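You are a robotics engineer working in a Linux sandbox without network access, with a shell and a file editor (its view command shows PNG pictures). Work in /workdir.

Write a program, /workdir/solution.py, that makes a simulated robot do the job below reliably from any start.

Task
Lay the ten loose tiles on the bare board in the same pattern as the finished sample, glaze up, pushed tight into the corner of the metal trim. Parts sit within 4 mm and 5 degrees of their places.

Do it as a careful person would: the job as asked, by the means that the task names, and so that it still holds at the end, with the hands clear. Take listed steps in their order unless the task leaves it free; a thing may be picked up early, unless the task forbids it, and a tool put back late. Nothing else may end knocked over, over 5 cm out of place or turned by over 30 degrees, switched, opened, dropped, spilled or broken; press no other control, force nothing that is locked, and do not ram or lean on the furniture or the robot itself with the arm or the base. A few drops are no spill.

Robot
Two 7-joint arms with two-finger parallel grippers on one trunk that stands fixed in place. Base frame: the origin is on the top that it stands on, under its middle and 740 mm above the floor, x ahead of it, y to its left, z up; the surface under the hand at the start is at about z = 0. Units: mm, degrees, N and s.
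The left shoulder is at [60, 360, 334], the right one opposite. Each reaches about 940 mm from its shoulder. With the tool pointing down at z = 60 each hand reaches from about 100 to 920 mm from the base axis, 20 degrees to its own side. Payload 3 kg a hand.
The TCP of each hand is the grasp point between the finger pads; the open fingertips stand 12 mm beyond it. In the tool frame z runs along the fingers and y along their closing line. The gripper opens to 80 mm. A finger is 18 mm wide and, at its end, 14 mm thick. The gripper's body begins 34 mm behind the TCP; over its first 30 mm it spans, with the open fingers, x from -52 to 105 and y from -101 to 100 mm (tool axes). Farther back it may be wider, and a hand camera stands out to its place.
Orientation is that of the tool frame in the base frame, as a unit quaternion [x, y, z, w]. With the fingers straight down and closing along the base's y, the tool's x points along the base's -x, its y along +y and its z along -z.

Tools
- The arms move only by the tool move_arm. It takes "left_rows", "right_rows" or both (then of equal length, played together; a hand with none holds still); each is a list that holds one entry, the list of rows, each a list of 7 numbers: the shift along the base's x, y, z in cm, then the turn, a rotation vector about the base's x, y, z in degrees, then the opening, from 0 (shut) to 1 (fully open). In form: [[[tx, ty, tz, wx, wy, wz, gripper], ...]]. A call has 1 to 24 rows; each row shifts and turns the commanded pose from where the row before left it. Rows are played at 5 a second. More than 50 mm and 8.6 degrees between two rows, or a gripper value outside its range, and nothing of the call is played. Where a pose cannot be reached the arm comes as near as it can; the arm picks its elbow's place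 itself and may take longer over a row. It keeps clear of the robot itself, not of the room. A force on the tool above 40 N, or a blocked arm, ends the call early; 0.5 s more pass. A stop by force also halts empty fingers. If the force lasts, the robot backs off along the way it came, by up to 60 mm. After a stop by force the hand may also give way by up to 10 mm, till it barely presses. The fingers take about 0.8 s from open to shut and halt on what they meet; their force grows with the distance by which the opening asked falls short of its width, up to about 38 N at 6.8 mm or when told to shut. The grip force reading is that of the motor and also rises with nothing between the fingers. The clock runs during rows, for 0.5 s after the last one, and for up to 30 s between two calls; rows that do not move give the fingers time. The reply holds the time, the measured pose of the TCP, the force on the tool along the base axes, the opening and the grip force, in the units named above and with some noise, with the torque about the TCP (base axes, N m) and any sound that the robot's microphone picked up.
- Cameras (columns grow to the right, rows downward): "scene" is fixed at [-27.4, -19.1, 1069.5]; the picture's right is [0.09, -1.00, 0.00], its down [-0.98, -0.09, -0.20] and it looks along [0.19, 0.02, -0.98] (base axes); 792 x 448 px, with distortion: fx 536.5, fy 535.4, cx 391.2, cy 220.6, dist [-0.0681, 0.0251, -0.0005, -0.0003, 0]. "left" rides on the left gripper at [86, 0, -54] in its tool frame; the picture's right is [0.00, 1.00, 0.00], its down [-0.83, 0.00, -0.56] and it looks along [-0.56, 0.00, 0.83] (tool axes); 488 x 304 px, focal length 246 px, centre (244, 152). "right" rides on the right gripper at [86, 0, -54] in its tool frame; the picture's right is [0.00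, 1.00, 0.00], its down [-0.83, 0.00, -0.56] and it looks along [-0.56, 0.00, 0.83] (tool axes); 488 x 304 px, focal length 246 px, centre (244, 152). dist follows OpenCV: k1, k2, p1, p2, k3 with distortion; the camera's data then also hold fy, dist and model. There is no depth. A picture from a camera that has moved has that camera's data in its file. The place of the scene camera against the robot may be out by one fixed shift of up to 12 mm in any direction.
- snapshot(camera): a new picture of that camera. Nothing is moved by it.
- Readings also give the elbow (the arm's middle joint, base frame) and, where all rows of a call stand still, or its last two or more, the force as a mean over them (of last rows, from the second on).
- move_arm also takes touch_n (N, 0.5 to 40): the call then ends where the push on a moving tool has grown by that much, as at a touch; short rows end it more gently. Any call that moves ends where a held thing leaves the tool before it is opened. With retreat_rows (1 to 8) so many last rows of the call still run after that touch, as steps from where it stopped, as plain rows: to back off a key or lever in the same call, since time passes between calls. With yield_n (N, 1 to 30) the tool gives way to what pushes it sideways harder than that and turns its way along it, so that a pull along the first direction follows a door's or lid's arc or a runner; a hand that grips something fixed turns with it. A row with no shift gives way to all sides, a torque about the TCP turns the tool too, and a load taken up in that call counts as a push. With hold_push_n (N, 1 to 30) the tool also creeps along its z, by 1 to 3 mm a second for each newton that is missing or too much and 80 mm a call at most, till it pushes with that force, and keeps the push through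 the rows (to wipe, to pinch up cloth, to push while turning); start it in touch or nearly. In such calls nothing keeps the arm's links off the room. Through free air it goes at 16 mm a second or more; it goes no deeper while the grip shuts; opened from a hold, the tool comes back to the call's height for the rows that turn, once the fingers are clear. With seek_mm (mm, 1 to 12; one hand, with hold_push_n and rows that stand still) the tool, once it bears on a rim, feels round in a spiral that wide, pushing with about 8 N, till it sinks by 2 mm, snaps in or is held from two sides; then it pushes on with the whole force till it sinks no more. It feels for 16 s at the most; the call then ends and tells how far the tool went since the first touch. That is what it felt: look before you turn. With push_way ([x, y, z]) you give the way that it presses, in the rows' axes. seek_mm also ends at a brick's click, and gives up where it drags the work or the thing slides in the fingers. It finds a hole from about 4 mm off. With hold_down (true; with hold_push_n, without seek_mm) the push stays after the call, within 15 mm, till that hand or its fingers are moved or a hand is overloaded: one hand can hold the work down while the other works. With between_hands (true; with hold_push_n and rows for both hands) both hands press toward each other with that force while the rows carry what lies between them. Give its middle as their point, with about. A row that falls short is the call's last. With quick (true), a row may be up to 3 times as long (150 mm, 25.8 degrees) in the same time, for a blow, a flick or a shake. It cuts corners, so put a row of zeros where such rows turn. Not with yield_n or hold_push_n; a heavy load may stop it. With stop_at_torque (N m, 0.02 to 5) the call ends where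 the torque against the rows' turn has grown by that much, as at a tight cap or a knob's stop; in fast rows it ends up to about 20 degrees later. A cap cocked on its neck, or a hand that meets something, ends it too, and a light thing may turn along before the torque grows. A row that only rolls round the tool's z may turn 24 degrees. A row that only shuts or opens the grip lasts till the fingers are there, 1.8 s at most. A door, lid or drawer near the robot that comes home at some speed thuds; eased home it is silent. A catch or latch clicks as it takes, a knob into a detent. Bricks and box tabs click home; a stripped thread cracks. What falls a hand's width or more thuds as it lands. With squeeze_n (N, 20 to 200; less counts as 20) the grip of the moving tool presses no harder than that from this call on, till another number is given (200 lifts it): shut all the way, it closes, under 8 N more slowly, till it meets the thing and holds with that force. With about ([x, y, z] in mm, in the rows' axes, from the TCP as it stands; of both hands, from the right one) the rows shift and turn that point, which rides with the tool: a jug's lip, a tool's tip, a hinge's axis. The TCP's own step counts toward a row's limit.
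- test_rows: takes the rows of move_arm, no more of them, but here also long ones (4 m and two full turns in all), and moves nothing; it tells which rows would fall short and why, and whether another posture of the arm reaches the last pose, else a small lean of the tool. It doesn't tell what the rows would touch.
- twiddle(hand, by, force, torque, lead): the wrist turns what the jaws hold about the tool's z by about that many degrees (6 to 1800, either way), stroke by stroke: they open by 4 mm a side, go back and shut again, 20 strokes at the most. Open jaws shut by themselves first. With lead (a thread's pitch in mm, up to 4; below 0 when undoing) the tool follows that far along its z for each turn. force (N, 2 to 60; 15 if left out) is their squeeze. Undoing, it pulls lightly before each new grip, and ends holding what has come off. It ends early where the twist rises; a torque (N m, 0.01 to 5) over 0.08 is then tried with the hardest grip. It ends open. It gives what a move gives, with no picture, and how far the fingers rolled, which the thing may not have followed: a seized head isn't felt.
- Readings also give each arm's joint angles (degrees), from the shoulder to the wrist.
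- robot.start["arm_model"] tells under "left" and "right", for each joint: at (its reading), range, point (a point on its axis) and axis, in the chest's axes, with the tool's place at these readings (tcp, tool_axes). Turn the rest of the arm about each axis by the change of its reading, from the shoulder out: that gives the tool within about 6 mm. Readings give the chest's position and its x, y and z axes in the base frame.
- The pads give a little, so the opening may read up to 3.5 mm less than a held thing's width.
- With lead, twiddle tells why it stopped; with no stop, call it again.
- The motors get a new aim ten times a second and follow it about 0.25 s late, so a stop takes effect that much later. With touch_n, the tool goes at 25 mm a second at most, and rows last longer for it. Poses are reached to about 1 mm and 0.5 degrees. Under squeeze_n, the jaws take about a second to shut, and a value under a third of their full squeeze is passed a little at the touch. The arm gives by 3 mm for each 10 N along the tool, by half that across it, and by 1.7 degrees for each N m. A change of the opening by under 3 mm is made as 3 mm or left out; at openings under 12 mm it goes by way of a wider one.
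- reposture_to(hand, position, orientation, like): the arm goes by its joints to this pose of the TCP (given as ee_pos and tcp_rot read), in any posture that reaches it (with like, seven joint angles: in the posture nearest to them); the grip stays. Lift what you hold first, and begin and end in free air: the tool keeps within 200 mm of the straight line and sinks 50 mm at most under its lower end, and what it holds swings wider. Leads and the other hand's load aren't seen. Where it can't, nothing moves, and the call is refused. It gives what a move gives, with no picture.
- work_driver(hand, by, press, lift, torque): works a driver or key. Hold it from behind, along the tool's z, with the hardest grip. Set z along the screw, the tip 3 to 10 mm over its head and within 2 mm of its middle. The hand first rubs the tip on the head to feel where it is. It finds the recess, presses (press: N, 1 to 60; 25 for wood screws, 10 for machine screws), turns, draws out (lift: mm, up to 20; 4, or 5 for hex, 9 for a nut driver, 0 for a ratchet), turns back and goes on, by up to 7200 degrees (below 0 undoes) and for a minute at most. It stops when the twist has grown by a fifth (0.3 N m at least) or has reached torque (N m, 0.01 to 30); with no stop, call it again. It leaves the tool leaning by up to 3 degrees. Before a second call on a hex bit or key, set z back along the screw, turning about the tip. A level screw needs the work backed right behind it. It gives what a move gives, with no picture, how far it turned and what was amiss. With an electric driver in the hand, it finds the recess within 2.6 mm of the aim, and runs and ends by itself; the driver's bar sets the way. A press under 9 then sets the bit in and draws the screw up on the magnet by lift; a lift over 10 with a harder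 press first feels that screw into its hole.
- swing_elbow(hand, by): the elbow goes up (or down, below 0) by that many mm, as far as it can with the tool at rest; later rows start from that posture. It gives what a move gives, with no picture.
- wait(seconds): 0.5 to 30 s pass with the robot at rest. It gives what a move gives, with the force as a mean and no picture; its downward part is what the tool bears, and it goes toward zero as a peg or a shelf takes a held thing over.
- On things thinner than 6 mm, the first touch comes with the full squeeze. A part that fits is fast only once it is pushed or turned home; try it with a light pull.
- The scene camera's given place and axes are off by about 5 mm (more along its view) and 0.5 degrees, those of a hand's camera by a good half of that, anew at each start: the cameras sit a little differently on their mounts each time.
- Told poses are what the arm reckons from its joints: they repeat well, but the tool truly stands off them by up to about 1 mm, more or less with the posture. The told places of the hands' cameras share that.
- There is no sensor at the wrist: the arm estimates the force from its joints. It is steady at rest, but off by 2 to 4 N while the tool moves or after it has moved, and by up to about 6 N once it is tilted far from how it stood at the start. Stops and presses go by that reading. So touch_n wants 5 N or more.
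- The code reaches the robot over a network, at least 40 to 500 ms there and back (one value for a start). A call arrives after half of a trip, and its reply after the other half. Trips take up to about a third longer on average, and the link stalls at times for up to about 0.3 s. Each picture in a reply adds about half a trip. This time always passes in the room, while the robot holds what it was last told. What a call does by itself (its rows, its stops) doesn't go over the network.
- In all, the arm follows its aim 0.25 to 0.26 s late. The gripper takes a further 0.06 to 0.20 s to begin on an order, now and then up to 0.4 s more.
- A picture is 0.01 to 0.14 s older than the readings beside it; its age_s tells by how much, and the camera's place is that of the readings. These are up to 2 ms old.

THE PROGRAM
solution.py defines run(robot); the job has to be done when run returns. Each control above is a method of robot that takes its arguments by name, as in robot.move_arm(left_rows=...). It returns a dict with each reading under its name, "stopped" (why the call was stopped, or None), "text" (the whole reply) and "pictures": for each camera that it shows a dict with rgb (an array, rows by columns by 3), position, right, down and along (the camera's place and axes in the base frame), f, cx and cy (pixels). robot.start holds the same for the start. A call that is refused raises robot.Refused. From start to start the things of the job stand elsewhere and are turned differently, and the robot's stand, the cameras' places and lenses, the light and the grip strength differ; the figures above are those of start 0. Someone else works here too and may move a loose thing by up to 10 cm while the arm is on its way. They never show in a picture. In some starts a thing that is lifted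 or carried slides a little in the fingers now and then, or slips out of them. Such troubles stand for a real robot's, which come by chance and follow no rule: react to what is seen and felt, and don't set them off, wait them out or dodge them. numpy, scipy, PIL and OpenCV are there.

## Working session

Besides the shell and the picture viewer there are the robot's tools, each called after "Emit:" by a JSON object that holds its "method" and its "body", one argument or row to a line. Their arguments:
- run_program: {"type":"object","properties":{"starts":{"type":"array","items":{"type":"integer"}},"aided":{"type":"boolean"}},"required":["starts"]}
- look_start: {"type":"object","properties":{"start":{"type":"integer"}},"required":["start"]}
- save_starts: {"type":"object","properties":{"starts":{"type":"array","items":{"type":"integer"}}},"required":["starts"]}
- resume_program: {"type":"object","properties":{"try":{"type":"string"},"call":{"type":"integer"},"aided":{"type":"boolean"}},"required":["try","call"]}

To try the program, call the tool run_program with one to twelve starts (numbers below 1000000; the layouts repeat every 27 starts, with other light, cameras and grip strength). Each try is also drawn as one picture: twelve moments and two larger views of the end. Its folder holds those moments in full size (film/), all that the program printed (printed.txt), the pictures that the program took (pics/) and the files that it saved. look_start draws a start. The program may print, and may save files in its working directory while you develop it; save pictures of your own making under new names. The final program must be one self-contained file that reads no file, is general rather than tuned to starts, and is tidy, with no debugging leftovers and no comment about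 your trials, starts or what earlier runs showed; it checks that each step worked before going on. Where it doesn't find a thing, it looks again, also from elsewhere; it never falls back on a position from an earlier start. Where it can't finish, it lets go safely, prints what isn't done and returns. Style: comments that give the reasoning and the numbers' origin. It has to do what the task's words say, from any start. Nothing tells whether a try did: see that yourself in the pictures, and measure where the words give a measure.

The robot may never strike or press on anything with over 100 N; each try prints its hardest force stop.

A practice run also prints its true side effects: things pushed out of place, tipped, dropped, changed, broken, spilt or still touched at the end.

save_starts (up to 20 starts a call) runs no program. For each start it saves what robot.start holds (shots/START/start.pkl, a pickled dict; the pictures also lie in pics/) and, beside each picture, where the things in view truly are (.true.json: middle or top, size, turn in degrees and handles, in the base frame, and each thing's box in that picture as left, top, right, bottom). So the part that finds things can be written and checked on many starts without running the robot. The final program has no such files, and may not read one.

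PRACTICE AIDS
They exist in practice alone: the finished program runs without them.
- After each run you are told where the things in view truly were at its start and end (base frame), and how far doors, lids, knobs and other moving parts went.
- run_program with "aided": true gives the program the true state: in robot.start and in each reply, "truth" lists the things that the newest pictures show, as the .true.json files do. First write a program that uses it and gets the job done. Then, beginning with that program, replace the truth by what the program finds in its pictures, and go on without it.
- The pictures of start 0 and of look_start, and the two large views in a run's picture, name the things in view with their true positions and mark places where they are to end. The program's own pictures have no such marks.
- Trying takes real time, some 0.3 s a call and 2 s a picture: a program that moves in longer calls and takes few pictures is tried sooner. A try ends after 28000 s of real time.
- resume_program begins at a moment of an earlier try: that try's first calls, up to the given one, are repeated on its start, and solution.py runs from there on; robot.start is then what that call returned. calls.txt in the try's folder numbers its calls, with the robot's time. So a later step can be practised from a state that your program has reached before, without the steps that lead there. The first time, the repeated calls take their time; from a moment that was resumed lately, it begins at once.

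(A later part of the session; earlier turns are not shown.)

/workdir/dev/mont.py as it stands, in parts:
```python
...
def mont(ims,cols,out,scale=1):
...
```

```bash
cd /workdir && ls && cat src/00_head.py src/10_things.py src/20_arm.py
```

```text
dev
pics
runs
shots
solution.py
src
start0
tmp
"""Lay ten loose tiles on the bare board in the pattern of the finished sample.

The hand cameras survey the table and find the board, the sample and the tiles. The pattern is
read off the sample, counted from the corner of its trim. Working outward from the corner of the
board's trim, each tile is set down a finger's thickness short of its place, pushed home from its
two open sides, and measured before the next one is fetched.

Units are mm, degrees and N. A pose is a 4 x 4 matrix in the base frame.
"""
import heapq
import itertools

import cv2
import numpy as np
from scipy import ndimage
from scipy.spatial.transform import Rotation

HANDS = ("left", "right")


class Trouble(Exception):
    """A step did not work out; the caller looks again and tries another way."""


# ---------------------------------------------------------------------------------------------
# Poses
# ---------------------------------------------------------------------------------------------

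def shift(x=0.0, y=0.0, z=0.0):
    pose = np.eye(4)
    pose[:3, 3] = x, y, z
    return pose


def turn(axis, degrees):
    i, j = {"x": (1, 2), "y": (2, 0), "z": (0, 1)}[axis]
    c, s = np.cos(np.radians(degrees)), np.sin(np.radians(degrees))
    pose = np.eye(4)
    pose[[i, i, j, j], [i, j, i, j]] = c, -s, s, c
    return pose


def flat_pose(x, y, yaw, z=0.0):
    return shift(x, y, z) @ turn("z", yaw)


def nudge(step):
    """The pose of a shift (first three numbers) and a rotation vector (last three)."""
    pose = shift(*step[:3])
    pose[:3, :3] = Rotation.from_rotvec(step[3:], degrees=True).as_matrix()
    return pose


def inverse(pose):
    return np.linalg.inv(pose)


def apply(pose, points):
    return np.asarray(points, float) @ pose[:3, :3].T + pose[:3, 3]


def yaw_of(pose):
    return np.degrees(np.arctan2(pose[1, 0], pose[0, 0]))


def tilt_of(pose):
    return np.degrees(np.arccos(np.clip(pose[..., 2, 2], -1, 1)))


def wrap(degrees, period=360):
    return (degrees + period / 2) % period - period / 2


def length(vectors):
    return np.linalg.norm(vectors, axis=-1)


def step_between(a, b):
    """Shift and rotation vector, in base axes, that lead from pose a to pose b."""
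    spin = Rotation.from_matrix(b[:3, :3] @ a[:3, :3].T).as_rotvec(degrees=True)
    return b[:3, 3] - a[:3, 3], spin


def apart(a, b):
    """Level distance between two poses."""
    return length(a[:2, 3] - b[:2, 3])


FINGERS_DOWN = turn("y", 180)


# ---------------------------------------------------------------------------------------------
# The things of the job. Their sizes are measured on the parts; their places are always seen.
# ---------------------------------------------------------------------------------------------

CELL, CELLS = 51.4, 4            # a square tile's side; the pattern is 4 x 4 such cells
TILE_HEIGHT = 12.0
BOARD_TOP, TRIM_TOP, TRIM_WIDTH = 12.5, 24.0, 8.0
BOARD_INSIDE = 218.0             # from the trim's inner face to the open edge opposite
BOARD_MIDDLE = shift(*[(BOARD_INSIDE - TRIM_WIDTH) / 2] * 2)
# The sample is a tiled board like ours that leans on an easel. This is its board frame in the
# easel's frame, which lies under the easel's middle with x pointing to its back.
SAMPLE_ON_EASEL = shift(36, 105, 237) @ turn("z", 180) @ turn("y", 60)

LOW_MARGIN = 2.5                 # kept beside tiles and trim: twice the error of seeing and moving
TALL_MARGIN = 7.0                # kept round the easel and other people's things


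def box(pose, low, high, sideways=0.0, upward=0.0):
    """A box as (pose of its middle, half sizes), grown by margins."""
    low, high = np.array(low, float), np.array(high, float)
    return pose @ shift(*(low + high) / 2), (high - low) / 2 + (sideways, sideways, upward)


def box_gaps(balls, boxes):
    """Gap between each ball (..., 4) and the nearest of the boxes."""
    gaps = np.full(balls.shape[:-1], np.inf)
    for pose, half in boxes:
        beyond = np.abs((balls[..., :3] - pose[:3, 3]) @ pose[:3, :3]) - half
        gaps = np.minimum(gaps, length(np.maximum(beyond, 0)) + np.minimum(beyond.max(-1), 0))
    return gaps - balls[..., 3]


def as_balls(points, radius=0.0):
    return np.concatenate([points, np.full((*np.shape(points)[:-1], 1), radius)], -1)


class Tile:
    """A tile one or two cells long. Its frame is under its middle, x along its length."""

    def __init__(self, colour, cells, pose):
        self.colour, self.cells, self.pose = colour, cells, pose
        self.half = np.array([cells, 1]) * CELL / 2
        self.kind = colour, cells
        self.symmetry = 90 * cells          # turned by this, it looks the same

    def __str__(self):
        return f"{self.colour} {'square' if self.cells == 1 else 'oblong'} tile"

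    def at(self, pose):
        return Tile(self.colour, self.cells, pose)

    def box(self, margin=LOW_MARGIN):
        return box(self.pose, (*-self.half, 0), (*self.half, TILE_HEIGHT), margin)

    def corners(self):
        return apply(self.pose, np.array([(1, 1, 0), (-1, 1, 0), (-1, -1, 0), (1, -1, 0)])
                     * (*self.half, 0))

    def balls(self):
        """Balls that fill the tile."""
        r = TILE_HEIGHT / 2 - 0.5
        xs, ys = (np.linspace(r - half, half - r, n)
                  for half, n in zip(self.half, (2 * self.cells + 1, 3)))
        return as_balls(apply(self.pose, [(x, y, TILE_HEIGHT / 2) for x in xs for y in ys]), r)


def board_boxes(pose, margin=LOW_MARGIN):
    """A board's frame is under the inner corner of its trim, x and y along the two strips."""
    low = -TRIM_WIDTH, -TRIM_WIDTH, 0
    return [box(pose, low, high, margin) for high in (
        (BOARD_INSIDE, BOARD_INSIDE, BOARD_TOP), (0, BOARD_INSIDE, TRIM_TOP),
        (BOARD_INSIDE, 0, TRIM_TOP))]


def easel_boxes(pose, margin=TALL_MARGIN):
    """Foot plate, front ledge, prop and the sample itself."""
    return [box(pose, (-100, -120, 0), (100, 120, 13), margin, margin),
            box(pose, (-100, -120, 0), (-66, 120, 46), margin, margin),
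            box(pose, (0, -113, 0), (75, 113, 200), margin, margin),
            box(pose @ SAMPLE_ON_EASEL, (-TRIM_WIDTH, -TRIM_WIDTH, 0),
                (BOARD_INSIDE, BOARD_INSIDE, TRIM_TOP), margin, margin)]


class Scene:
    """What is believed to be where."""

    def __init__(self):
        self.board = self.easel = None
        self.loose, self.laid = [], []
        self.table = None                   # outline of the table top
        # Until the table has been surveyed, anything as tall as the easel (254) and a third
        # more may stand anywhere on it.
        self.clutter = [box(np.eye(4), (-100, -1500, 0), (1000, 1500, 340))]

    def tall_boxes(self):
        return self.clutter + (easel_boxes(self.easel) if self.easel is not None else [])

    def low_boxes(self, without=None):
        boxes = board_boxes(self.board) if self.board is not None else []
        return boxes + [tile.box() for tile in self.loose + self.laid if tile is not without]

    def inside_table(self, point):
        """How far inside the table's edge a point is."""
        return cv2.pointPolygonTest(self.table, (float(point[0]), float(point[1])), True)


# ---------------------------------------------------------------------------------------------
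# The arms: kinematics and outline
# ---------------------------------------------------------------------------------------------

# Link lengths are the distances between the joint points of robot.start["arm_model"].
UPPER_ARM, FOREARM, ELBOW_OFFSET, WRIST_OFFSET, WRIST_TO_TCP = 316.0, 384.0, 82.5, 88.0, 207.0
# Each joint's frame in the frame before it (modified Denavit-Hartenberg convention).
JOINT_FRAMES = [turn("x", twist) @ shift(a, 0, d) for twist, a, d in (
    (0, 0, 0), (-90, 0, 0), (90, 0, UPPER_ARM), (90, ELBOW_OFFSET, 0),
    (-90, -ELBOW_OFFSET, FOREARM), (90, 0, 0), (90, WRIST_OFFSET, 0))]
FINGER_TIP, FINGER_WIDTH, FINGER_THICKNESS, FULL_OPENING = 12.0, 18.0, 14.0, 80.0

# The robot's outline as balls (x, y, z, radius), sized from side views of it.
LINK_BALLS = [np.array(balls, float) for balls in (
    [(0, -75, 0, 56), (0, -30, 0, 60), (0, -25, -65, 60), (0, -5, -120, 58), (0, 0, -170, 57)],
    [(0, 0, 30, 60), (0, 0, 75, 56), (0, -65, 25, 60), (0, -120, 5, 58), (0, -170, 0, 57)],
    [(0, 0, -100, 58), (30, 20, -55, 58), (82, 25, 0, 55), (82, 60, 0, 52)],
    [(0, 0, 25, 55), (0, 0, 60, 52), (-45, 45, 25, 58), (-82, 100, 0, 57)],
    [(0, 0, -225, 56), (0, 35, -185, 48), (0, 72, -140, 33), (0, 84, -100, 31), (0, 88, -58, 36),
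     (0, 35, 0, 50), (0, 80, 0, 50)],
    [(0, 0, 0, 50), (45, 0, 0, 48), (88, 38, 0, 46), (88, -10, 0, 46)],
    [(0, 0, 50, 46), (0, 0, 80, 45)])]
HAND_BALLS = np.array(
    [(0, y, z, 25) for y in (-79, -53, -27, 0, 27, 53, 79) for z in (-57, -92)]
    + [(91, 0, -70, 21), (62, 0, -84, 12), (38, 0, -94, 14), (-27, 0, -62, 25),
       (0, 62, -135, 30), (0, -62, -135, 30)], float)
PEDESTAL_BALLS = np.array(       # from the foot of an arm's first axis
    [(0, 0, 15, 74), (-2, 0, 65, 66), (0, 0, 115, 58), (-60, 0, 65, 66), (-55, 38, 15, 56),
     (-55, -38, 15, 56), (-105, 42, 15, 54), (-105, -42, 15, 54)], float)
POST_BALLS = np.array(           # the post between the arms: foot, cross bar and leaning pole
    [(0, 0, 18, 52), (0, 0, 55, 44)]
    + [(x, y, 93, 20) for x in (-100, -65, -30, 5, 35, 63) for y in (-11, 11)]
    + [(-0.26 * rise, 0, 115 + rise, 25) for rise in range(0, 780, 30)], float)


def finger_balls(opening):
    """Small balls along the edges of the two fingertips, larger ones up the fingers."""
    r = 3.0
    inner, outer = opening / 2 + r, opening / 2 + FINGER_THICKNESS - r
    across = FINGER_WIDTH / 2 - r
    one = [(x, y, z, r) for x in (-across, across) for y in (inner, outer)
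           for z in (FINGER_TIP - r, 0)]
    one += [(0, opening / 2 + 10, -12, 10), (0, opening / 2 + 17, -26, 11)]
    return np.vstack([one, np.multiply(one, (1, -1, 1, 1))])


def carry_balls(poses, balls):
    """Balls given in a frame, at each of n poses of that frame: (n, balls, 4)."""
    centres = (poses[:, :3, :3] @ balls[:, :3].T).transpose(0, 2, 1) + poses[:, None, :3, 3]
    return np.concatenate([centres, np.broadcast_to(balls[:, 3:], (*centres.shape[:2], 1))], -1)


def ball_gaps(a, b):
    """Least gap between the balls a (n, i, 4) and b (n or 1, j, 4), for each n."""
    p, q = a[..., :3], b[..., :3]
    squares = (p * p).sum(-1)[:, :, None] + (q * q).sum(-1)[:, None] - 2 * p @ q.transpose(0, 2, 1)
    return (np.sqrt(np.maximum(squares, 0)) - a[:, :, None, 3] - b[:, None, :, 3]).min((1, 2))


class Arm:
    """One arm. A posture is its seven angles about the z axes of JOINT_FRAMES."""

    def __init__(self, name, start):
        model = start["arm_model"][name]
        self.name = name
        self.side = 1 if name == "left" else -1
        self.shoulder = np.add(start["chest position"], model["point"][0])
        # The left arm and its readings mirror the right one.
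        self.signs = np.array([-self.side, 1, -self.side, -1, -self.side, -1, -self.side])
        self.zeros = np.array([0, 0, 0, 0, 0, 180, 0])
        self.limits = np.sort(self.posture_of(np.transpose(model["range"])), axis=0)
        self.tool_frame = shift(z=WRIST_TO_TCP) @ turn("z", 180)
        mirrors = itertools.cycle([(1, -self.side, 1, 1), (1, 1, -self.side, 1)])
        self.link_balls = [balls * mirror for balls, mirror in zip(LINK_BALLS, mirrors)]
        # Pointing outward with the hand half a metre up, the arm is out of the other one's way.
        self.parked = np.array([90 * self.side, 12, 0, -75, 0, 87, 0], float)
        self.camera_error = np.eye(4)       # the true camera's pose in the frame of the told one
        self.opening = FULL_OPENING
        self.read(start)
        self.aim = self.pose                # the commanded pose, which rows count from

    def posture_of(self, readings):
        return self.zeros + self.signs * np.asarray(readings, float)

    def readings_of(self, posture):
        return ((posture - self.zeros) * self.signs).tolist()

    def read(self, reply):
        self.posture = self.posture_of(reply[self.name + "_joint angles"])
        self.pose = shift(*reply[self.name + "_ee_pos"])
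        self.pose[:3, :3] = Rotation.from_quat(reply[self.name + "_tcp_rot"]).as_matrix()
        self.width = reply[self.name + "_gripper_width"]

    def frames(self, postures):
        """Poses of the seven links and of the tool, each (n, 4, 4)."""
        angles = np.radians(np.atleast_2d(postures))
        pose = shift(*self.shoulder)[None]
        frames = []
        for joint_frame, angle in zip(JOINT_FRAMES, angles.T):
            spin = np.tile(np.eye(4), (len(angle), 1, 1))
            spin[:, 0, 0] = spin[:, 1, 1] = np.cos(angle)
            spin[:, 1, 0], spin[:, 0, 1] = np.sin(angle), -np.sin(angle)
            pose = pose @ joint_frame @ spin
            frames.append(pose)
        return frames + [pose @ self.tool_frame]

    def tool_at(self, posture):
        return self.frames(posture)[-1][0]

    def balls(self, frames):
        """The outline of each link and of the hand."""
        return [carry_balls(*pair) for pair in zip(frames, self.link_balls + [HAND_BALLS])]

    def outline(self, posture):
        return np.concatenate(self.balls(self.frames(posture)), axis=1)

    def postures_for(self, tool):
        """All postures that put the tool at a pose, one for every 4 degrees of the spare joint.

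        The wrist lies on a circle round the tool's axis. Its distance from the shoulder fixes
        the elbow's angle; the other joints then follow in closed form, with two ways each for
        the wrist's bend and for the shoulder.
        """
        flange = tool @ inverse(self.tool_frame)
        outward = flange[:3, :3].T @ ((flange[:3, 3] - self.shoulder) * (1, 1, 0))
        q7 = np.radians(np.arange(-180, 180, 4.0)) - np.arctan2(outward[1], outward[0])
        q7, bend, flip = (a.ravel() for a in np.meshgrid(q7, (1, -1), (1, -1)))

        def mix(angle, a, b):
            return np.cos(angle)[:, None] * a + np.sin(angle)[:, None] * b

        def dot(a, b):
            return (a * b).sum(-1)

        x6, y6 = mix(-q7, flange[:3, 0], flange[:3, 1]), -flange[:3, 2]
        back = self.shoulder - (flange[:3, 3] - WRIST_OFFSET * x6)
        upper, lower = np.hypot(UPPER_ARM, ELBOW_OFFSET), np.hypot(FOREARM, ELBOW_OFFSET)
        with np.errstate(invalid="ignore"):     # out of reach gives NaN, which is sorted out below
            q4 = (np.arctan2(UPPER_ARM, ELBOW_OFFSET) + np.arctan2(FOREARM, ELBOW_OFFSET) - 2 * np.pi
                  + np.arccos((upper ** 2 + lower ** 2 - dot(back, back)) / (2 * upper * lower)))
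            back_x = ELBOW_OFFSET * (1 - np.cos(q4)) - UPPER_ARM * np.sin(q4)
            back_y = ELBOW_OFFSET * np.sin(q4) - UPPER_ARM * np.cos(q4) - FOREARM
            u, v = dot(back, x6), dot(back, y6)
            q6 = np.arctan2(u, v) + bend * np.arccos(back_y / np.hypot(u, v))
            z5, x5 = mix(q6, y6, x6), mix(-q6, x6, y6)
            x4 = (back - back_y[:, None] * z5) / back_x[:, None]
            q5 = np.arctan2(dot(np.cross(x4, x5), z5), dot(x4, x5))
            x3, z3 = mix(-q4, x4, z5), mix(q4, z5, x4)
            q1 = np.arctan2(flip * z3[:, 1], flip * z3[:, 0])
            q2 = flip * np.arccos(np.clip(z3[:, 2], -1, 1))
            q3 = np.arctan2(flip * np.cross(z3, x3)[:, 2], -flip * x3[:, 2])
            middle = self.limits.mean(0)
            postures = middle + wrap(np.degrees([q1, q2, q3, q4, q5, q6, q7]).T - middle)
            return postures[self.joint_room(postures).min(-1) > 2]

    def joint_room(self, postures):
        return np.minimum(postures - self.limits[0], self.limits[1] - postures)

    def awkwardness(self, postures):
        """0 to 1 for an easy posture; more near a joint's end or a singularity, or twisted."""
        frames = self.frames(postures)
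        axes = np.stack([frame[:, :3, 2] for frame in frames[:7]], 1)
        levers = np.stack([frames[7][:, :3, 3] - frame[:, :3, 3] for frame in frames[:7]], 1)
        jacobian = np.concatenate([np.cross(axes, levers) / UPPER_ARM, axes], -1)
        agility = np.linalg.svd(jacobian, compute_uv=False)[:, -1]
        cramped = np.clip(1 - self.joint_room(postures) / (20, 15, 20, 10, 20, 15, 25), 0, 1)
        twist = np.abs(frames[3][:, 2, 2]) + np.abs(postures[:, [2, 4]]).sum(-1) / 180
        low_elbow = np.clip((450 - frames[3][:, 2, 3]) / 100, 0, None)
        stiff = np.clip(1 - agility / 0.22, 0, 1)
        return 4 * (cramped ** 2).sum(-1) + 8 * stiff ** 2 + twist + low_elbow
```

```bash
cd /workdir && cat src/30_plan.py src/50_move.py dev/collect.py dev/cam.py dev/mont.py
```

```text
# ---------------------------------------------------------------------------------------------
# Finding clear postures and ways
# ---------------------------------------------------------------------------------------------

# The controller keeps the hand about 105 mm from either arm's first axis and about 20 mm from
# other links (test_rows tells so). Planning with a little more keeps it from cutting a move short.
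COLUMN_RADIUS, LINK_MARGIN, POST_MARGIN = 109.0, 26.0, 12.0
TRAVEL_MARGIN = 8.0              # on top of the working margins, for moves through free air
HOVER = 45.0                     # fingertips or a carried tile: 20 mm over the laid tiles


class Space:
    """Where one arm may be while the other stands in a given posture."""

    def __init__(self, arm, other, other_posture, scene, without=None):
        self.arm, self.scene = arm, scene
        self.other = other.outline(other_posture)
        self.shoulders = arm.shoulder, other.shoulder
        self.fixed = np.vstack([POST_BALLS] + [PEDESTAL_BALLS + (*shoulder[:2], 0, 0)
                                               for shoulder in self.shoulders])[None]
        self.tall, self.low = scene.tall_boxes(), scene.low_boxes(without)
        self.known = {}

    def robot_gaps(self, balls):
        gaps = [ball_gaps(balls, self.fixed) - POST_MARGIN,
                ball_gaps(balls, self.other) - LINK_MARGIN]
        for shoulder in self.shoulders:
            away = balls[..., :3] - shoulder
            away[..., 2] = np.maximum(away[..., 2], 0)
            gaps.append((length(away) - balls[..., 3]).min(-1) - COLUMN_RADIUS)
        return np.min(gaps, 0)

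    def room_gaps(self, balls):
        """Spare room to the table top and to all that stands on it."""
        low = (balls[..., :3] - balls[..., 3:]).min((0, 1)) - 2 * TRAVEL_MARGIN
        high = (balls[..., :3] + balls[..., 3:]).max((0, 1)) + 2 * TRAVEL_MARGIN
        near = []
        for pose, half in self.tall + (self.low if low[2] < HOVER else []):
            extent = np.abs(pose[:3, :3]) @ half
            if (pose[:3, 3] + extent > low).all() and (pose[:3, 3] - extent < high).all():
                near.append((pose, half))
        return np.minimum(box_gaps(balls, near), balls[..., 2] - balls[..., 3]).min(-1)

    def hand_gaps(self, tools, opening, load=None):
        """Spare room (to the robot, to the room) of hand, fingers and load at each tool pose."""
        hand = carry_balls(tools, np.vstack([HAND_BALLS, finger_balls(opening)]))
        robot = self.robot_gaps(hand)
        hand[:, :len(HAND_BALLS), 3] += 4   # the body's corners stand out between its balls
        if load is not None:
            carried = carry_balls(tools, load.balls())
            robot = np.minimum(robot, ball_gaps(carried, self.fixed) - LOW_MARGIN)
            hand = np.concatenate([hand, carried], 1)
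        return np.array([robot, self.room_gaps(hand)])

    def link_gaps(self, frames):
        """Spare room (to the robot, to the room) of the arm's links in each posture."""
        links = self.arm.balls(frames)
        upper, elbow, wrist = (np.concatenate(part, 1)
                               for part in (links[:2], links[2:4], links[4:7]))
        robot = np.min([self.robot_gaps(wrist),
                        ball_gaps(elbow, self.fixed) - LINK_MARGIN,
                        ball_gaps(np.concatenate([upper, elbow], 1), self.other) - LINK_MARGIN,
                        ball_gaps(np.concatenate([wrist, links[7]], 1), upper) - LINK_MARGIN,
                        ball_gaps(links[7], links[4][:, :5]) - POST_MARGIN], 0)
        room = self.room_gaps(np.concatenate([elbow, wrist], 1)) - TALL_MARGIN
        return np.array([robot, room])

    def postures_for(self, tool):
        """The postures for a tool pose with their costs, infinite where a link isn't clear."""
        key = tool.round(2).tobytes()
            postures = self.arm.postures_for(tool)
            costs = np.empty(0)
            if len(postures):
                gaps = self.link_gaps(self.arm.frames(postures)).min(0)
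                costs = self.arm.awkwardness(postures) + np.clip(1 - gaps / 15, 0, 1)
                costs[gaps < 0] = np.inf
            self.known[key] = postures, costs

    def stance(self, tools, opening, load=None):
        """The postures from which straight rows lead through these tool poses, or None.

        In rows the controller moves the joints as little as it can, so each posture is followed
        to its nearest one at the next pose. The first pose has to be fit for travelling to.
        """
        gaps = self.hand_gaps(np.array(tools), opening, load)
        if gaps.min() < 0 or gaps[1, 0] < TRAVEL_MARGIN / 2:
            return None
        entries, costs = self.postures_for(tools[0])
        entries, costs = entries[np.isfinite(costs)], costs[np.isfinite(costs)]
        reached = entries
        for before, tool in zip(tools, tools[1:]):
            if not np.isfinite(costs).any():
                return None
            postures, next_costs = self.postures_for(tool)
            if not len(postures):
                return None
            moves = length(reached[:, None] - postures[None])
            nearest = moves.argmin(1)
            costs = np.maximum(costs, next_costs[nearest])
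            costs[moves.min(1) > 15 + 0.5 * length(tool[:3, 3] - before[:3, 3])] = np.inf
            reached = postures[nearest]
        if not np.isfinite(costs).any():
            return None
        costs = costs + np.clip(1 - gaps[0].min() / 12, 0, 1)
        good = costs < costs.min() + 1
        return Stance(self.arm, tools, opening, entries[good], costs[good])

    def sweep(self, start, end):
        """Postures from start to end by the joints, so close that no part moves much over 10 mm."""
        levers = np.array([700, 700, 500, 500, 250, 250, 110])
        count = int(length(np.radians(end - start) * levers) / 10) + 2
        return np.linspace(start, end, count)

    def is_open(self, start, end, opening, load, low):
        """Whether the joints may go straight from start to end. With low, a load has to stay
        level and near the table, so that it lands flat if it slips."""
        frames = self.arm.frames(self.sweep(start, end))
        tools = frames[-1]
        points = tools[:, :3, 3]
        # reposture_to allows 200 mm off the straight line and 50 mm under its lower end.
        if (length(points - np.linspace(points[0], points[-1], len(points))).max() > 170
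                or points[:, 2].min() < points[[0, -1], 2].min() - 35):
            return False
        if load is not None:
            carried = tools @ load.pose
            rise, tilt = (30, 10) if low else (250, 45)
            if (carried[:, 2, 3].max() > carried[[0, -1], 2, 3].max() + rise
                    or tilt_of(carried).max() > tilt_of(carried[[0, -1]]).max() + tilt
                    or min(map(self.scene.inside_table, carried[::3, :2, 3])) < 0):
                return False
        # An end that is itself short of a margin only has to be left without getting closer.
        for measure in (lambda: self.hand_gaps(tools, opening, load), lambda: self.link_gaps(frames)):
            gaps = measure()
            needed = np.minimum((0, TRAVEL_MARGIN), gaps[:, [0, -1]].min(1) - 0.5)
            if (gaps.min(1) < needed).any():
                return False
        return True

    def waypoints(self, start, goal, opening, load, low, chance):
        """Clear postures scattered between two tool poses, and above them."""
        grip = inverse(load.pose) if load is not None else FINGERS_DOWN
        rises = (0, 15) if low else (0, 60, 160, 300)
        tools = [shift(z=rise) @ end for end in (start, goal) for rise in rises]
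        for _ in range(70):
            x, y, z = start[:3, 3] + chance.uniform() * (goal - start)[:3, 3] + chance.normal(0, 130, 3)
            z = HOVER + 5 if low else chance.uniform(100, max(380, z))
            tools.append(flat_pose(x, y, chance.uniform(-180, 180), z) @ grip)
        gaps = self.hand_gaps(np.array(tools), opening, load)
        found = []
        for tool in itertools.compress(tools, (gaps[0] > 0) & (gaps[1] > TRAVEL_MARGIN)):
            postures, costs = self.postures_for(tool)
            order = np.argsort(costs + chance.uniform(0, 1, len(costs)))[:2]
            found += [postures[i] for i in order if costs[i] < 5]
        return found

    def route(self, stance, opening, load=None):
        """Postures that lead from the present one into a stance, or None."""
        start = self.arm.posture
        order = np.argsort(stance.costs + length(stance.postures - start) / 300)[:12:2]
        goals, costs = stance.postures[order], stance.costs[order]
        carrying = load is not None
        if self.is_open(start, goals[0], opening, load, carrying):
            return [goals[0]]
        chance = np.random.default_rng(0)
        for low in (carrying, carrying, False, False):
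            between = self.waypoints(self.arm.pose, stance.tools[0], opening, load, low, chance)
            nodes = np.array([*goals, start, *between])
            way = self.search(nodes, 300 * costs,
                              lambda a, b, low=low: self.is_open(a, b, opening, load, low))
            if way:
                return way
        return None

    @staticmethod
    def search(nodes, goal_costs, is_open):
        """A* over the nodes (goals first, then the start); a hop is only tested when it is due."""
        goals = len(goal_costs)
        hops = length(nodes[:, None] - nodes[None]) + 30
        to_go = (hops[:, :goals] + goal_costs).min(1)
        to_go[:goals] = goal_costs
        queue, came_from, tests = [(0.0, 0.0, goals, goals)], {}, 0
        while queue and tests < 400:
            _, spent, node, parent = heapq.heappop(queue)
            if node in came_from:
                continue
            tests += 1
            if node != parent and not is_open(nodes[parent], nodes[node]):
                continue
            came_from[node] = parent
            if node < goals:
                way = []
                while node != goals:
                    way.insert(0, nodes[node])
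                    node = came_from[node]
                return way
            for following in np.argsort(hops[node])[:25].tolist() + list(range(goals)):
                if following not in came_from:
                    total = spent + hops[node, following]
                    heapq.heappush(queue, (total + 1.5 * to_go[following], total, following, node))
        return None


class Stance:
    """Tool poses that one arm can run through in rows, and the postures to begin from."""

    def __init__(self, arm, tools, opening, postures, costs):
        self.arm, self.tools, self.opening = arm, tools, opening
        self.postures, self.costs = postures, costs
        self.cost = costs.min()


def cheapest(options, make, bound=np.inf):
    """The best of (penalty, *arguments) options; make gives a thing with a cost, or None."""
    best = None
    for penalty, *arguments in sorted(options, key=lambda option: option[0]):
        if penalty >= bound - 0.1:
            break
        made = make(*arguments)
        if made is not None and made.cost + penalty < bound:
            made.cost += penalty
            best, bound = made, made.cost
    return best


# ---------------------------------------------------------------------------------------------
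# Moving
# ---------------------------------------------------------------------------------------------

class Body:
    """The robot's two arms. One works at a time while the other is parked."""

    def __init__(self, robot, scene):
        self.robot, self.scene = robot, scene
        self.arms = [Arm(name, robot.start) for name in HANDS]
        self.working = None

    def other(self, arm):
        return self.arms[arm is self.arms[0]]

    def space(self, arm, without=None):
        """An arm's space once the other arm is parked."""
        return Space(arm, self.other(arm), self.other(arm).parked, self.scene, without)

    def call(self, arm, target, tool, **arguments):
        """Runs a motion and raises Trouble unless the hand got to the target."""
        try:
            reply = tool(**arguments)
        except self.robot.Refused as refusal:
            raise Trouble(f"a move was refused: {refusal}") from refusal
        for each in self.arms:
            each.read(reply)
        arm.aim = target
        miss, twist = step_between(arm.pose, target)
        if reply["stopped"] or "out of reach" in reply["text"] or length(miss) > 5 or length(twist) > 3:
            arm.aim = arm.pose              # the controller, too, goes on from where it got
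            raise Trouble(reply["stopped"] or f"the {arm.name} hand fell short")

    def glide(self, arm, path, touch=None, test=False):
        """Straight rows through a path of tool poses; a number in the path sets the opening."""
        rows, target, opening = [], arm.aim, arm.opening
        for item in path:
            if np.isscalar(item):
                opening = float(item)
                rows.append((target, opening, [0.0] * 6))
                continue
            move, spin = step_between(target, item)
            count = int(max(length(move) / 25, length(spin) / 6)) + 1   # well inside a row's limits
            for _ in range(count):
                turned = nudge([0, 0, 0, *spin / count]) @ target
                turned[:3, 3] = target[:3, 3] + move / count
                target = turned
                rows.append((target, opening, [*(move / count / 10).tolist(), *(spin / count).tolist()]))
        for first in range(0, len(rows), 24):
            part = rows[first:first + 24]
            call = {arm.name + "_rows": [[row + [gap / FULL_OPENING] for _, gap, row in part]]}
            if test and "fall short" in self.robot.test_rows(**call)["text"]:
                raise Trouble(f"the {arm.name} hand would fall short")
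            if touch:
                call["touch_n"] = touch
            arm.opening = part[-1][1]
            self.call(arm, part[-1][0], self.robot.move_arm, **call)

    def travel(self, stance, load=None, without=None):
        """Through free air into a stance, in postures chosen here rather than by the controller."""
        arm, other = stance.arm, self.other(stance.arm)
        space = Space(arm, other, other.posture, self.scene, without)
        way = space.route(stance, arm.width, load)
        for _ in range(12):
            if way is None:
                break
            posture = way.pop(0)
            target = arm.tool_at(posture)
            if np.abs(posture - arm.posture).max() > 0.3:
                self.call(arm, target, self.robot.reposture_to, hand=arm.name,
                          position=target[:3, 3].tolist(), like=arm.readings_of(posture),
                          orientation=Rotation.from_matrix(target[:3, :3]).as_quat().tolist())
            if not way:
                return
            # With the upper arm upright, joints 1 and 3 may share their turn otherwise than asked.
            if (np.abs(posture - arm.posture).max() > 3
                    and not space.is_open(arm.posture, way[0], arm.width, load, low=False)):
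                way = space.route(stance, arm.width, load)
        raise Trouble(f"no clear way for the {arm.name} arm")

    def park(self, arm):
        if np.abs(arm.posture - arm.parked).max() > 10:
            self.travel(Stance(arm, [arm.tool_at(arm.parked)], arm.opening,
                               arm.parked[None], np.zeros(1)))

    def enter(self, stance):
        """Parks the other arm, sets the empty hand's opening and goes to a stance's first pose."""
        self.park(self.other(stance.arm))
        self.working = stance.arm
        self.travel(stance)
        if abs(stance.arm.width - stance.opening) > 2:
            self.glide(stance.arm, [stance.opening])

import pickle,time
def run(robot):
    sc=Scene(); B=Body(robot,sc); log=[]; things=[]
    def snap(a,tag):
        r=robot.snapshot(camera=a.name)
        log.append(dict(tag=tag,hand=a.name,pic=dict(r['pictures'][a.name]),Q={x.name:x.posture for x in B.arms},pose=a.pose,width=a.width,truth=r['truth']))
        for t in r['truth']:
            if not any(t['name']==u['name'] and length(np.subtract(t['centre'],u['centre']))<5 for u in things): things.append(t)
    CAM=shift(86,0,-54)@turn('y',-34.2)
    def look(a,P,D,opts,tag):
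        sp=Space(a,B.other(a),B.other(a).posture,sc)
        st=cheapest(opts,lambda yaw,b: sp.stance([shift(*P)@turn('z',yaw)@turn('y',-b)@FINGERS_DOWN@shift(z=-D)@inverse(CAM)],80))
        if st is None: print('no look',tag,P); return
        t=time.time(); B.travel(st); snap(a,tag); print(tag,a.name,P,round(st.cost,2),a.posture.round(),round(time.time()-t,1))
    try:
        for a in B.arms: B.glide(a,[shift(z=420-a.pose[2,3])@a.pose])
        L,R=B.arms
        B.park(R)
        for y in (780,520,260,0): look(L,(340,y,0),600,[(0,0,0),(1,180,0),(2,90,0),(2,-90,0)],'survey')
        B.park(L)
        for y in (-560,-300,-60,200): look(R,(340,y,0),600,[(0,0,0),(1,180,0),(2,90,0),(2,-90,0)],'survey')
        sc.clutter=[]
        for t in things:
            P=flat_pose(*t['centre'][:2],t['yaw'])
            if 'board' in t['name']: sc.board=P@turn('z',-90)@inverse(BOARD_MIDDLE); bc=(*t['centre'][:2],12)
            elif 'sample' in t['name']: sc.easel=P@turn('z',90)
            elif 'tile' in t['name']: sc.loose.append(Tile(t['name'].split()[0],1+('oblong' in t['name']),P))
            else: h=np.array(t['size'])/2; sc.clutter.append(box(P,(-h[0],-h[1],0),(h[0],h[1],2*h[2]),7,7)); print(t)
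        for a in (R,L):
            B.park(B.other(a))
            for yaw in (-90,0,90,180): look(a,bc,300,[(abs(d)/40+abs(b-20)/30,yaw+d,b) for d in (0,-30,30) for b in (0,20,35,-15)],'board')
            c=apply(sc.easel,(-35,0,160))
            look(a,c,300,[(abs(d)/20+abs(b-45)/20,yaw_of(sc.easel)+d,b) for d in (0,-20,20,-40,40) for b in (25,35,45,55)],'sample')
            for t in sc.loose:
                if (t.pose[1,3]>0)!=(a is L): continue
                sp=B.space(a)
                st=cheapest([(0,k) for k in range(0,360,t.symmetry)],lambda k: sp.stance([t.pose@turn('z',k)@shift(z=59)@FINGERS_DOWN],80))
                if st: B.travel(st); snap(a,'hover')
                else: print('no hover',t.pose[:2,3])
    finally: pickle.dump(dict(start={k:v for k,v in robot.start.items() if k!='pictures'},log=log,things=things),open('data.pkl','wb'))
import numpy as np, cv2, pickle, json
def proj(c,P):
    P=np.asarray(P,float); d=P-np.asarray(c['position'])
    z=d@np.asarray(c['along']); x=d@np.asarray(c['right'])/z; y=d@np.asarray(c['down'])/z
    if 'dist' in c:
        k1,k2,p1,p2,k3=c['dist']; r=x*x+y*y; g=1+k1*r+k2*r*r+k3*r**3
        x,y=x*g+2*p1*x*y+p2*(r+2*x*x),y*g+p1*(r+2*y*y)+2*p2*x*y
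    o=np.stack([c['f']*x+c['cx'],c.get('fy',c['f'])*y+c['cy']],-1)-0.5
    o[z<=1]=-1e4
    return o
def ray(c,uv):
    uv=np.asarray(uv,float).reshape(-1,1,2)+0.5
    K=np.array([[c['f'],0,c['cx']],[0,c.get('fy',c['f']),c['cy']],[0,0,1]])
    n=cv2.undistortPoints(uv,K,np.asarray(c.get('dist',np.zeros(5)),float)).reshape(-1,2)
    return n[:,:1]*np.asarray(c['right'])+n[:,1:]*np.asarray(c['down'])+np.asarray(c['along'])
def plane(c,o,a,b,ra,rb,s=1.0,grid=0):
    """picture of plane o+a*u+b*v; u to the right, v up"""
    u=np.arange(ra[0],ra[1],1/s); v=np.arange(rb[1],rb[0],-1/s)
    U,V=np.meshgrid(u,v); P=np.asarray(o,float)+U[...,None]*np.asarray(a,float)+V[...,None]*np.asarray(b,float)
    m=proj(c,P).astype(np.float32)
    im=cv2.remap(np.ascontiguousarray(c['rgb'][:,:,::-1]),m[...,0],m[...,1],cv2.INTER_CUBIC)
    if grid:
        ov=im.copy()
        for g in range(int(np.ceil(ra[0]/grid))*grid,int(ra[1]),grid):
            x=int(round((g-ra[0])*s)); cv2.line(ov,(x,0),(x,im.shape[0]),(0,255,255),1); cv2.putText(im,str(g),(x+1,12),0,.4,(0,255,255));cv2.putText(ov,str(g),(x+1,12),0,.4,(0,255,255))
        for g in range(int(np.ceil(rb[0]/grid))*grid,int(rb[1]),grid):
            y=int(round((rb[1]-g)*s)); cv2.line(ov,(0,y),(im.shape[1],y),(0,255,255),1); cv2.putText(im,str(g),(0,y-1),0,.4,(0,255,255));cv2.putText(ov,str(g),(0,y-1),0,.4,(0,255,255))
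        im=cv2.addWeighted(im,.75,ov,.25,0)
    return im
def start(i): return pickle.load(open(f'/workdir/shots/{i}/start.pkl','rb'))
def truth(i): return json.load(open(f'/workdir/shots/{i}/pics/000_scene.true.json'))['things']
import sys,cv2,numpy as np
def mont(ims,cols,out,scale=1):
    ims=[cv2.resize(i,None,fx=scale,fy=scale,interpolation=cv2.INTER_CUBIC if scale>1 else cv2.INTER_AREA) for i in ims]
    h=max(i.shape[0] for i in ims); w=max(i.shape[1] for i in ims)
    rows=(len(ims)+cols-1)//cols
    M=np.zeros((rows*h,cols*w,3),np.uint8)
    for k,i in enumerate(ims):
        if i.ndim==2: i=np.dstack([i]*3)
        M[k//cols*h:k//cols*h+i.shape[0],k%cols*w:k%cols*w+i.shape[1]]=i
    cv2.imwrite(out,M)
if __name__=='__main__':
    mont([cv2.imread(f) for f in sys.argv[4:]],int(sys.argv[2]),sys.argv[1],float(sys.argv[3]))
```

```bash
cd /workdir && cat runs/011_start0/printed.txt | head -50; python3 -c "
import pickle,sys,cv2,numpy as np
sys.path.insert(0,'dev')
from mont import mont
d=pickle.load(open('runs/011_start0/data.pkl','rb'))
for l in d['log']: print(l['tag'],l['hand'],np.round(l['pic']['position']),np.round(l['pic']['along'],2),l['pic'].keys() if l is d['log'][0] else '')
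mont([l['pic']['rgb'][:,:,::-1] for l in d['log'] if l['tag']=='survey'],4,'tmp/a.png',1)
mont([l['pic']['rgb'][:,:,::-1] for l in d['log'] if l['tag'] in('board','sample')],4,'tmp/b.png',1)
mont([l['pic']['rgb'][:,:,::-1] for l in d['log'] if l['tag'] in('hover',)],4,'tmp/c.png',1)
"
```

```text
survey left (340, 780, 0) 0.23 [ 29.  11.  16. -79.  22.  66.  50.] 1.5
survey left (340, 520, 0) 0.15 [  30.  -14.   -9. -107.   11.   61.   24.] 1.3
survey left (340, 260, 0) 0.09 [ -16.  -17.    4. -110.   -7.   60.  -15.] 1.4
survey left (340, 0, 0) 0.39 [  3.   5. -43. -88. -20.  66. -45.] 1.6
survey right (340, -560, 0) 0.17 [ -39.  -12.   13. -105.  -13.   62.  -29.] 1.8
survey right (340, -300, 0) 0.05 [  10.  -18.   -2. -110.    4.   59.    9.] 1.5
survey right (340, -60, 0) 0.32 [  2.  -4.  30. -96.  21.  64.  36.] 1.1
survey right (340, 200, 0) 1.28 [ 56.   2.  21. -96. -35. 104. -96.] 2.2
board right (283.0, -122.0, 12) 1.2 [   6.  -40.   48. -165.   56.  133.   98.] 2.8
board right (283.0, -122.0, 12) 0.1 [  43.  -28.    3. -163.   14.  124.   37.] 1.3
board right (283.0, -122.0, 12) 0.12 [  50.  -28.   -3. -163.  -13.  124.  -34.] 1.6
board right (283.0, -122.0, 12) 0.52 [  40.  -15.   -2. -156.    0.  141. -143.] 1.8
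sample right [ 487. -115.  160.] 0.08 [  42.  -32.   -2. -152.  -10.  128.   47.] 2.8
no hover [ 193. -310.]
board left (283.0, -122.0, 12) 0.04 [ -58.    8.   -8. -125.    8.  119.   20.] 5.1
board left (283.0, -122.0, 12) 0.19 [ -51.    7.  -14. -127.  -14.  127.  -56.] 1.6
board left (283.0, -122.0, 12) 0.83 [ -72.    6.    7. -134.    1.  154.  174.] 3.2
board left (283.0, -122.0, 12) 0.13 [ -68.    6.    4. -131.   20.  141.  100.] 1.5
sample left [ 487. -115.  160.] 0.4 [ -79.    0.   19. -119.   11.  125.  -65.] 2.7
no hover [515.  73.]
survey left [340. 781. 601.] [ 0. -0. -1.] dict_keys(['position', 'right', 'down', 'along', 'f', 'cx', 'cy', 'age_s', 'rgb'])
survey left [340. 520. 601.] [ 0.  0. -1.] 
survey left [340. 260. 600.] [ 0.01 -0.   -1.  ] 
survey left [341.  -0. 601.] [-0.  0. -1.] 
survey right [ 339. -561.  601.] [ 0.  0. -1.] 
survey right [ 339. -300.  601.] [ 0. -0. -1.] 
survey right [339. -61. 601.] [-0. -0. -1.] 
survey right [339. 200. 601.] [-0. -0. -1.] 
board right [282. -20. 295.] [ 0.   -0.34 -0.94] 
board right [ 179. -123.  295.] [ 0.34  0.   -0.94] 
board right [ 282. -226.  294.] [-0.    0.34 -0.94] 
board right [ 454. -123.  259.] [-0.57  0.   -0.82] 
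sample right [ 274. -115.  373.] [ 0.71  0.   -0.71] 
hover right [ 297. -198.  114.] [ 0.07 -0.56 -0.83] 
hover right [ 330. -453.  113.] [-0.51  0.24 -0.83] 
hover right [ 346. -516.  113.] [ 0.09  0.56 -0.83] 
hover right [ 444. -443.  114.] [ 0.34  0.44 -0.83] 
board left [283. -19. 294.] [ 0.   -0.34 -0.94] 
board left [ 181. -121.  294.] [ 0.34 -0.   -0.94] 
board left [ 335. -210.  295.] [-0.17  0.29 -0.94] 
board left [ 387. -122.  295.] [-0.34  0.   -0.94] 
sample left [ 276. -114.  373.] [ 0.71 -0.   -0.71] 
hover left [165.  42. 114.] [ 0.56  0.02 -0.83] 
hover left [408. 250. 114.] [-0.42  0.38 -0.83] 
hover left [183.  94. 114.] [-0.24  0.5  -0.83] 
hover left [243. 118. 114.] [ 0.56 -0.03 -0.83] 
```

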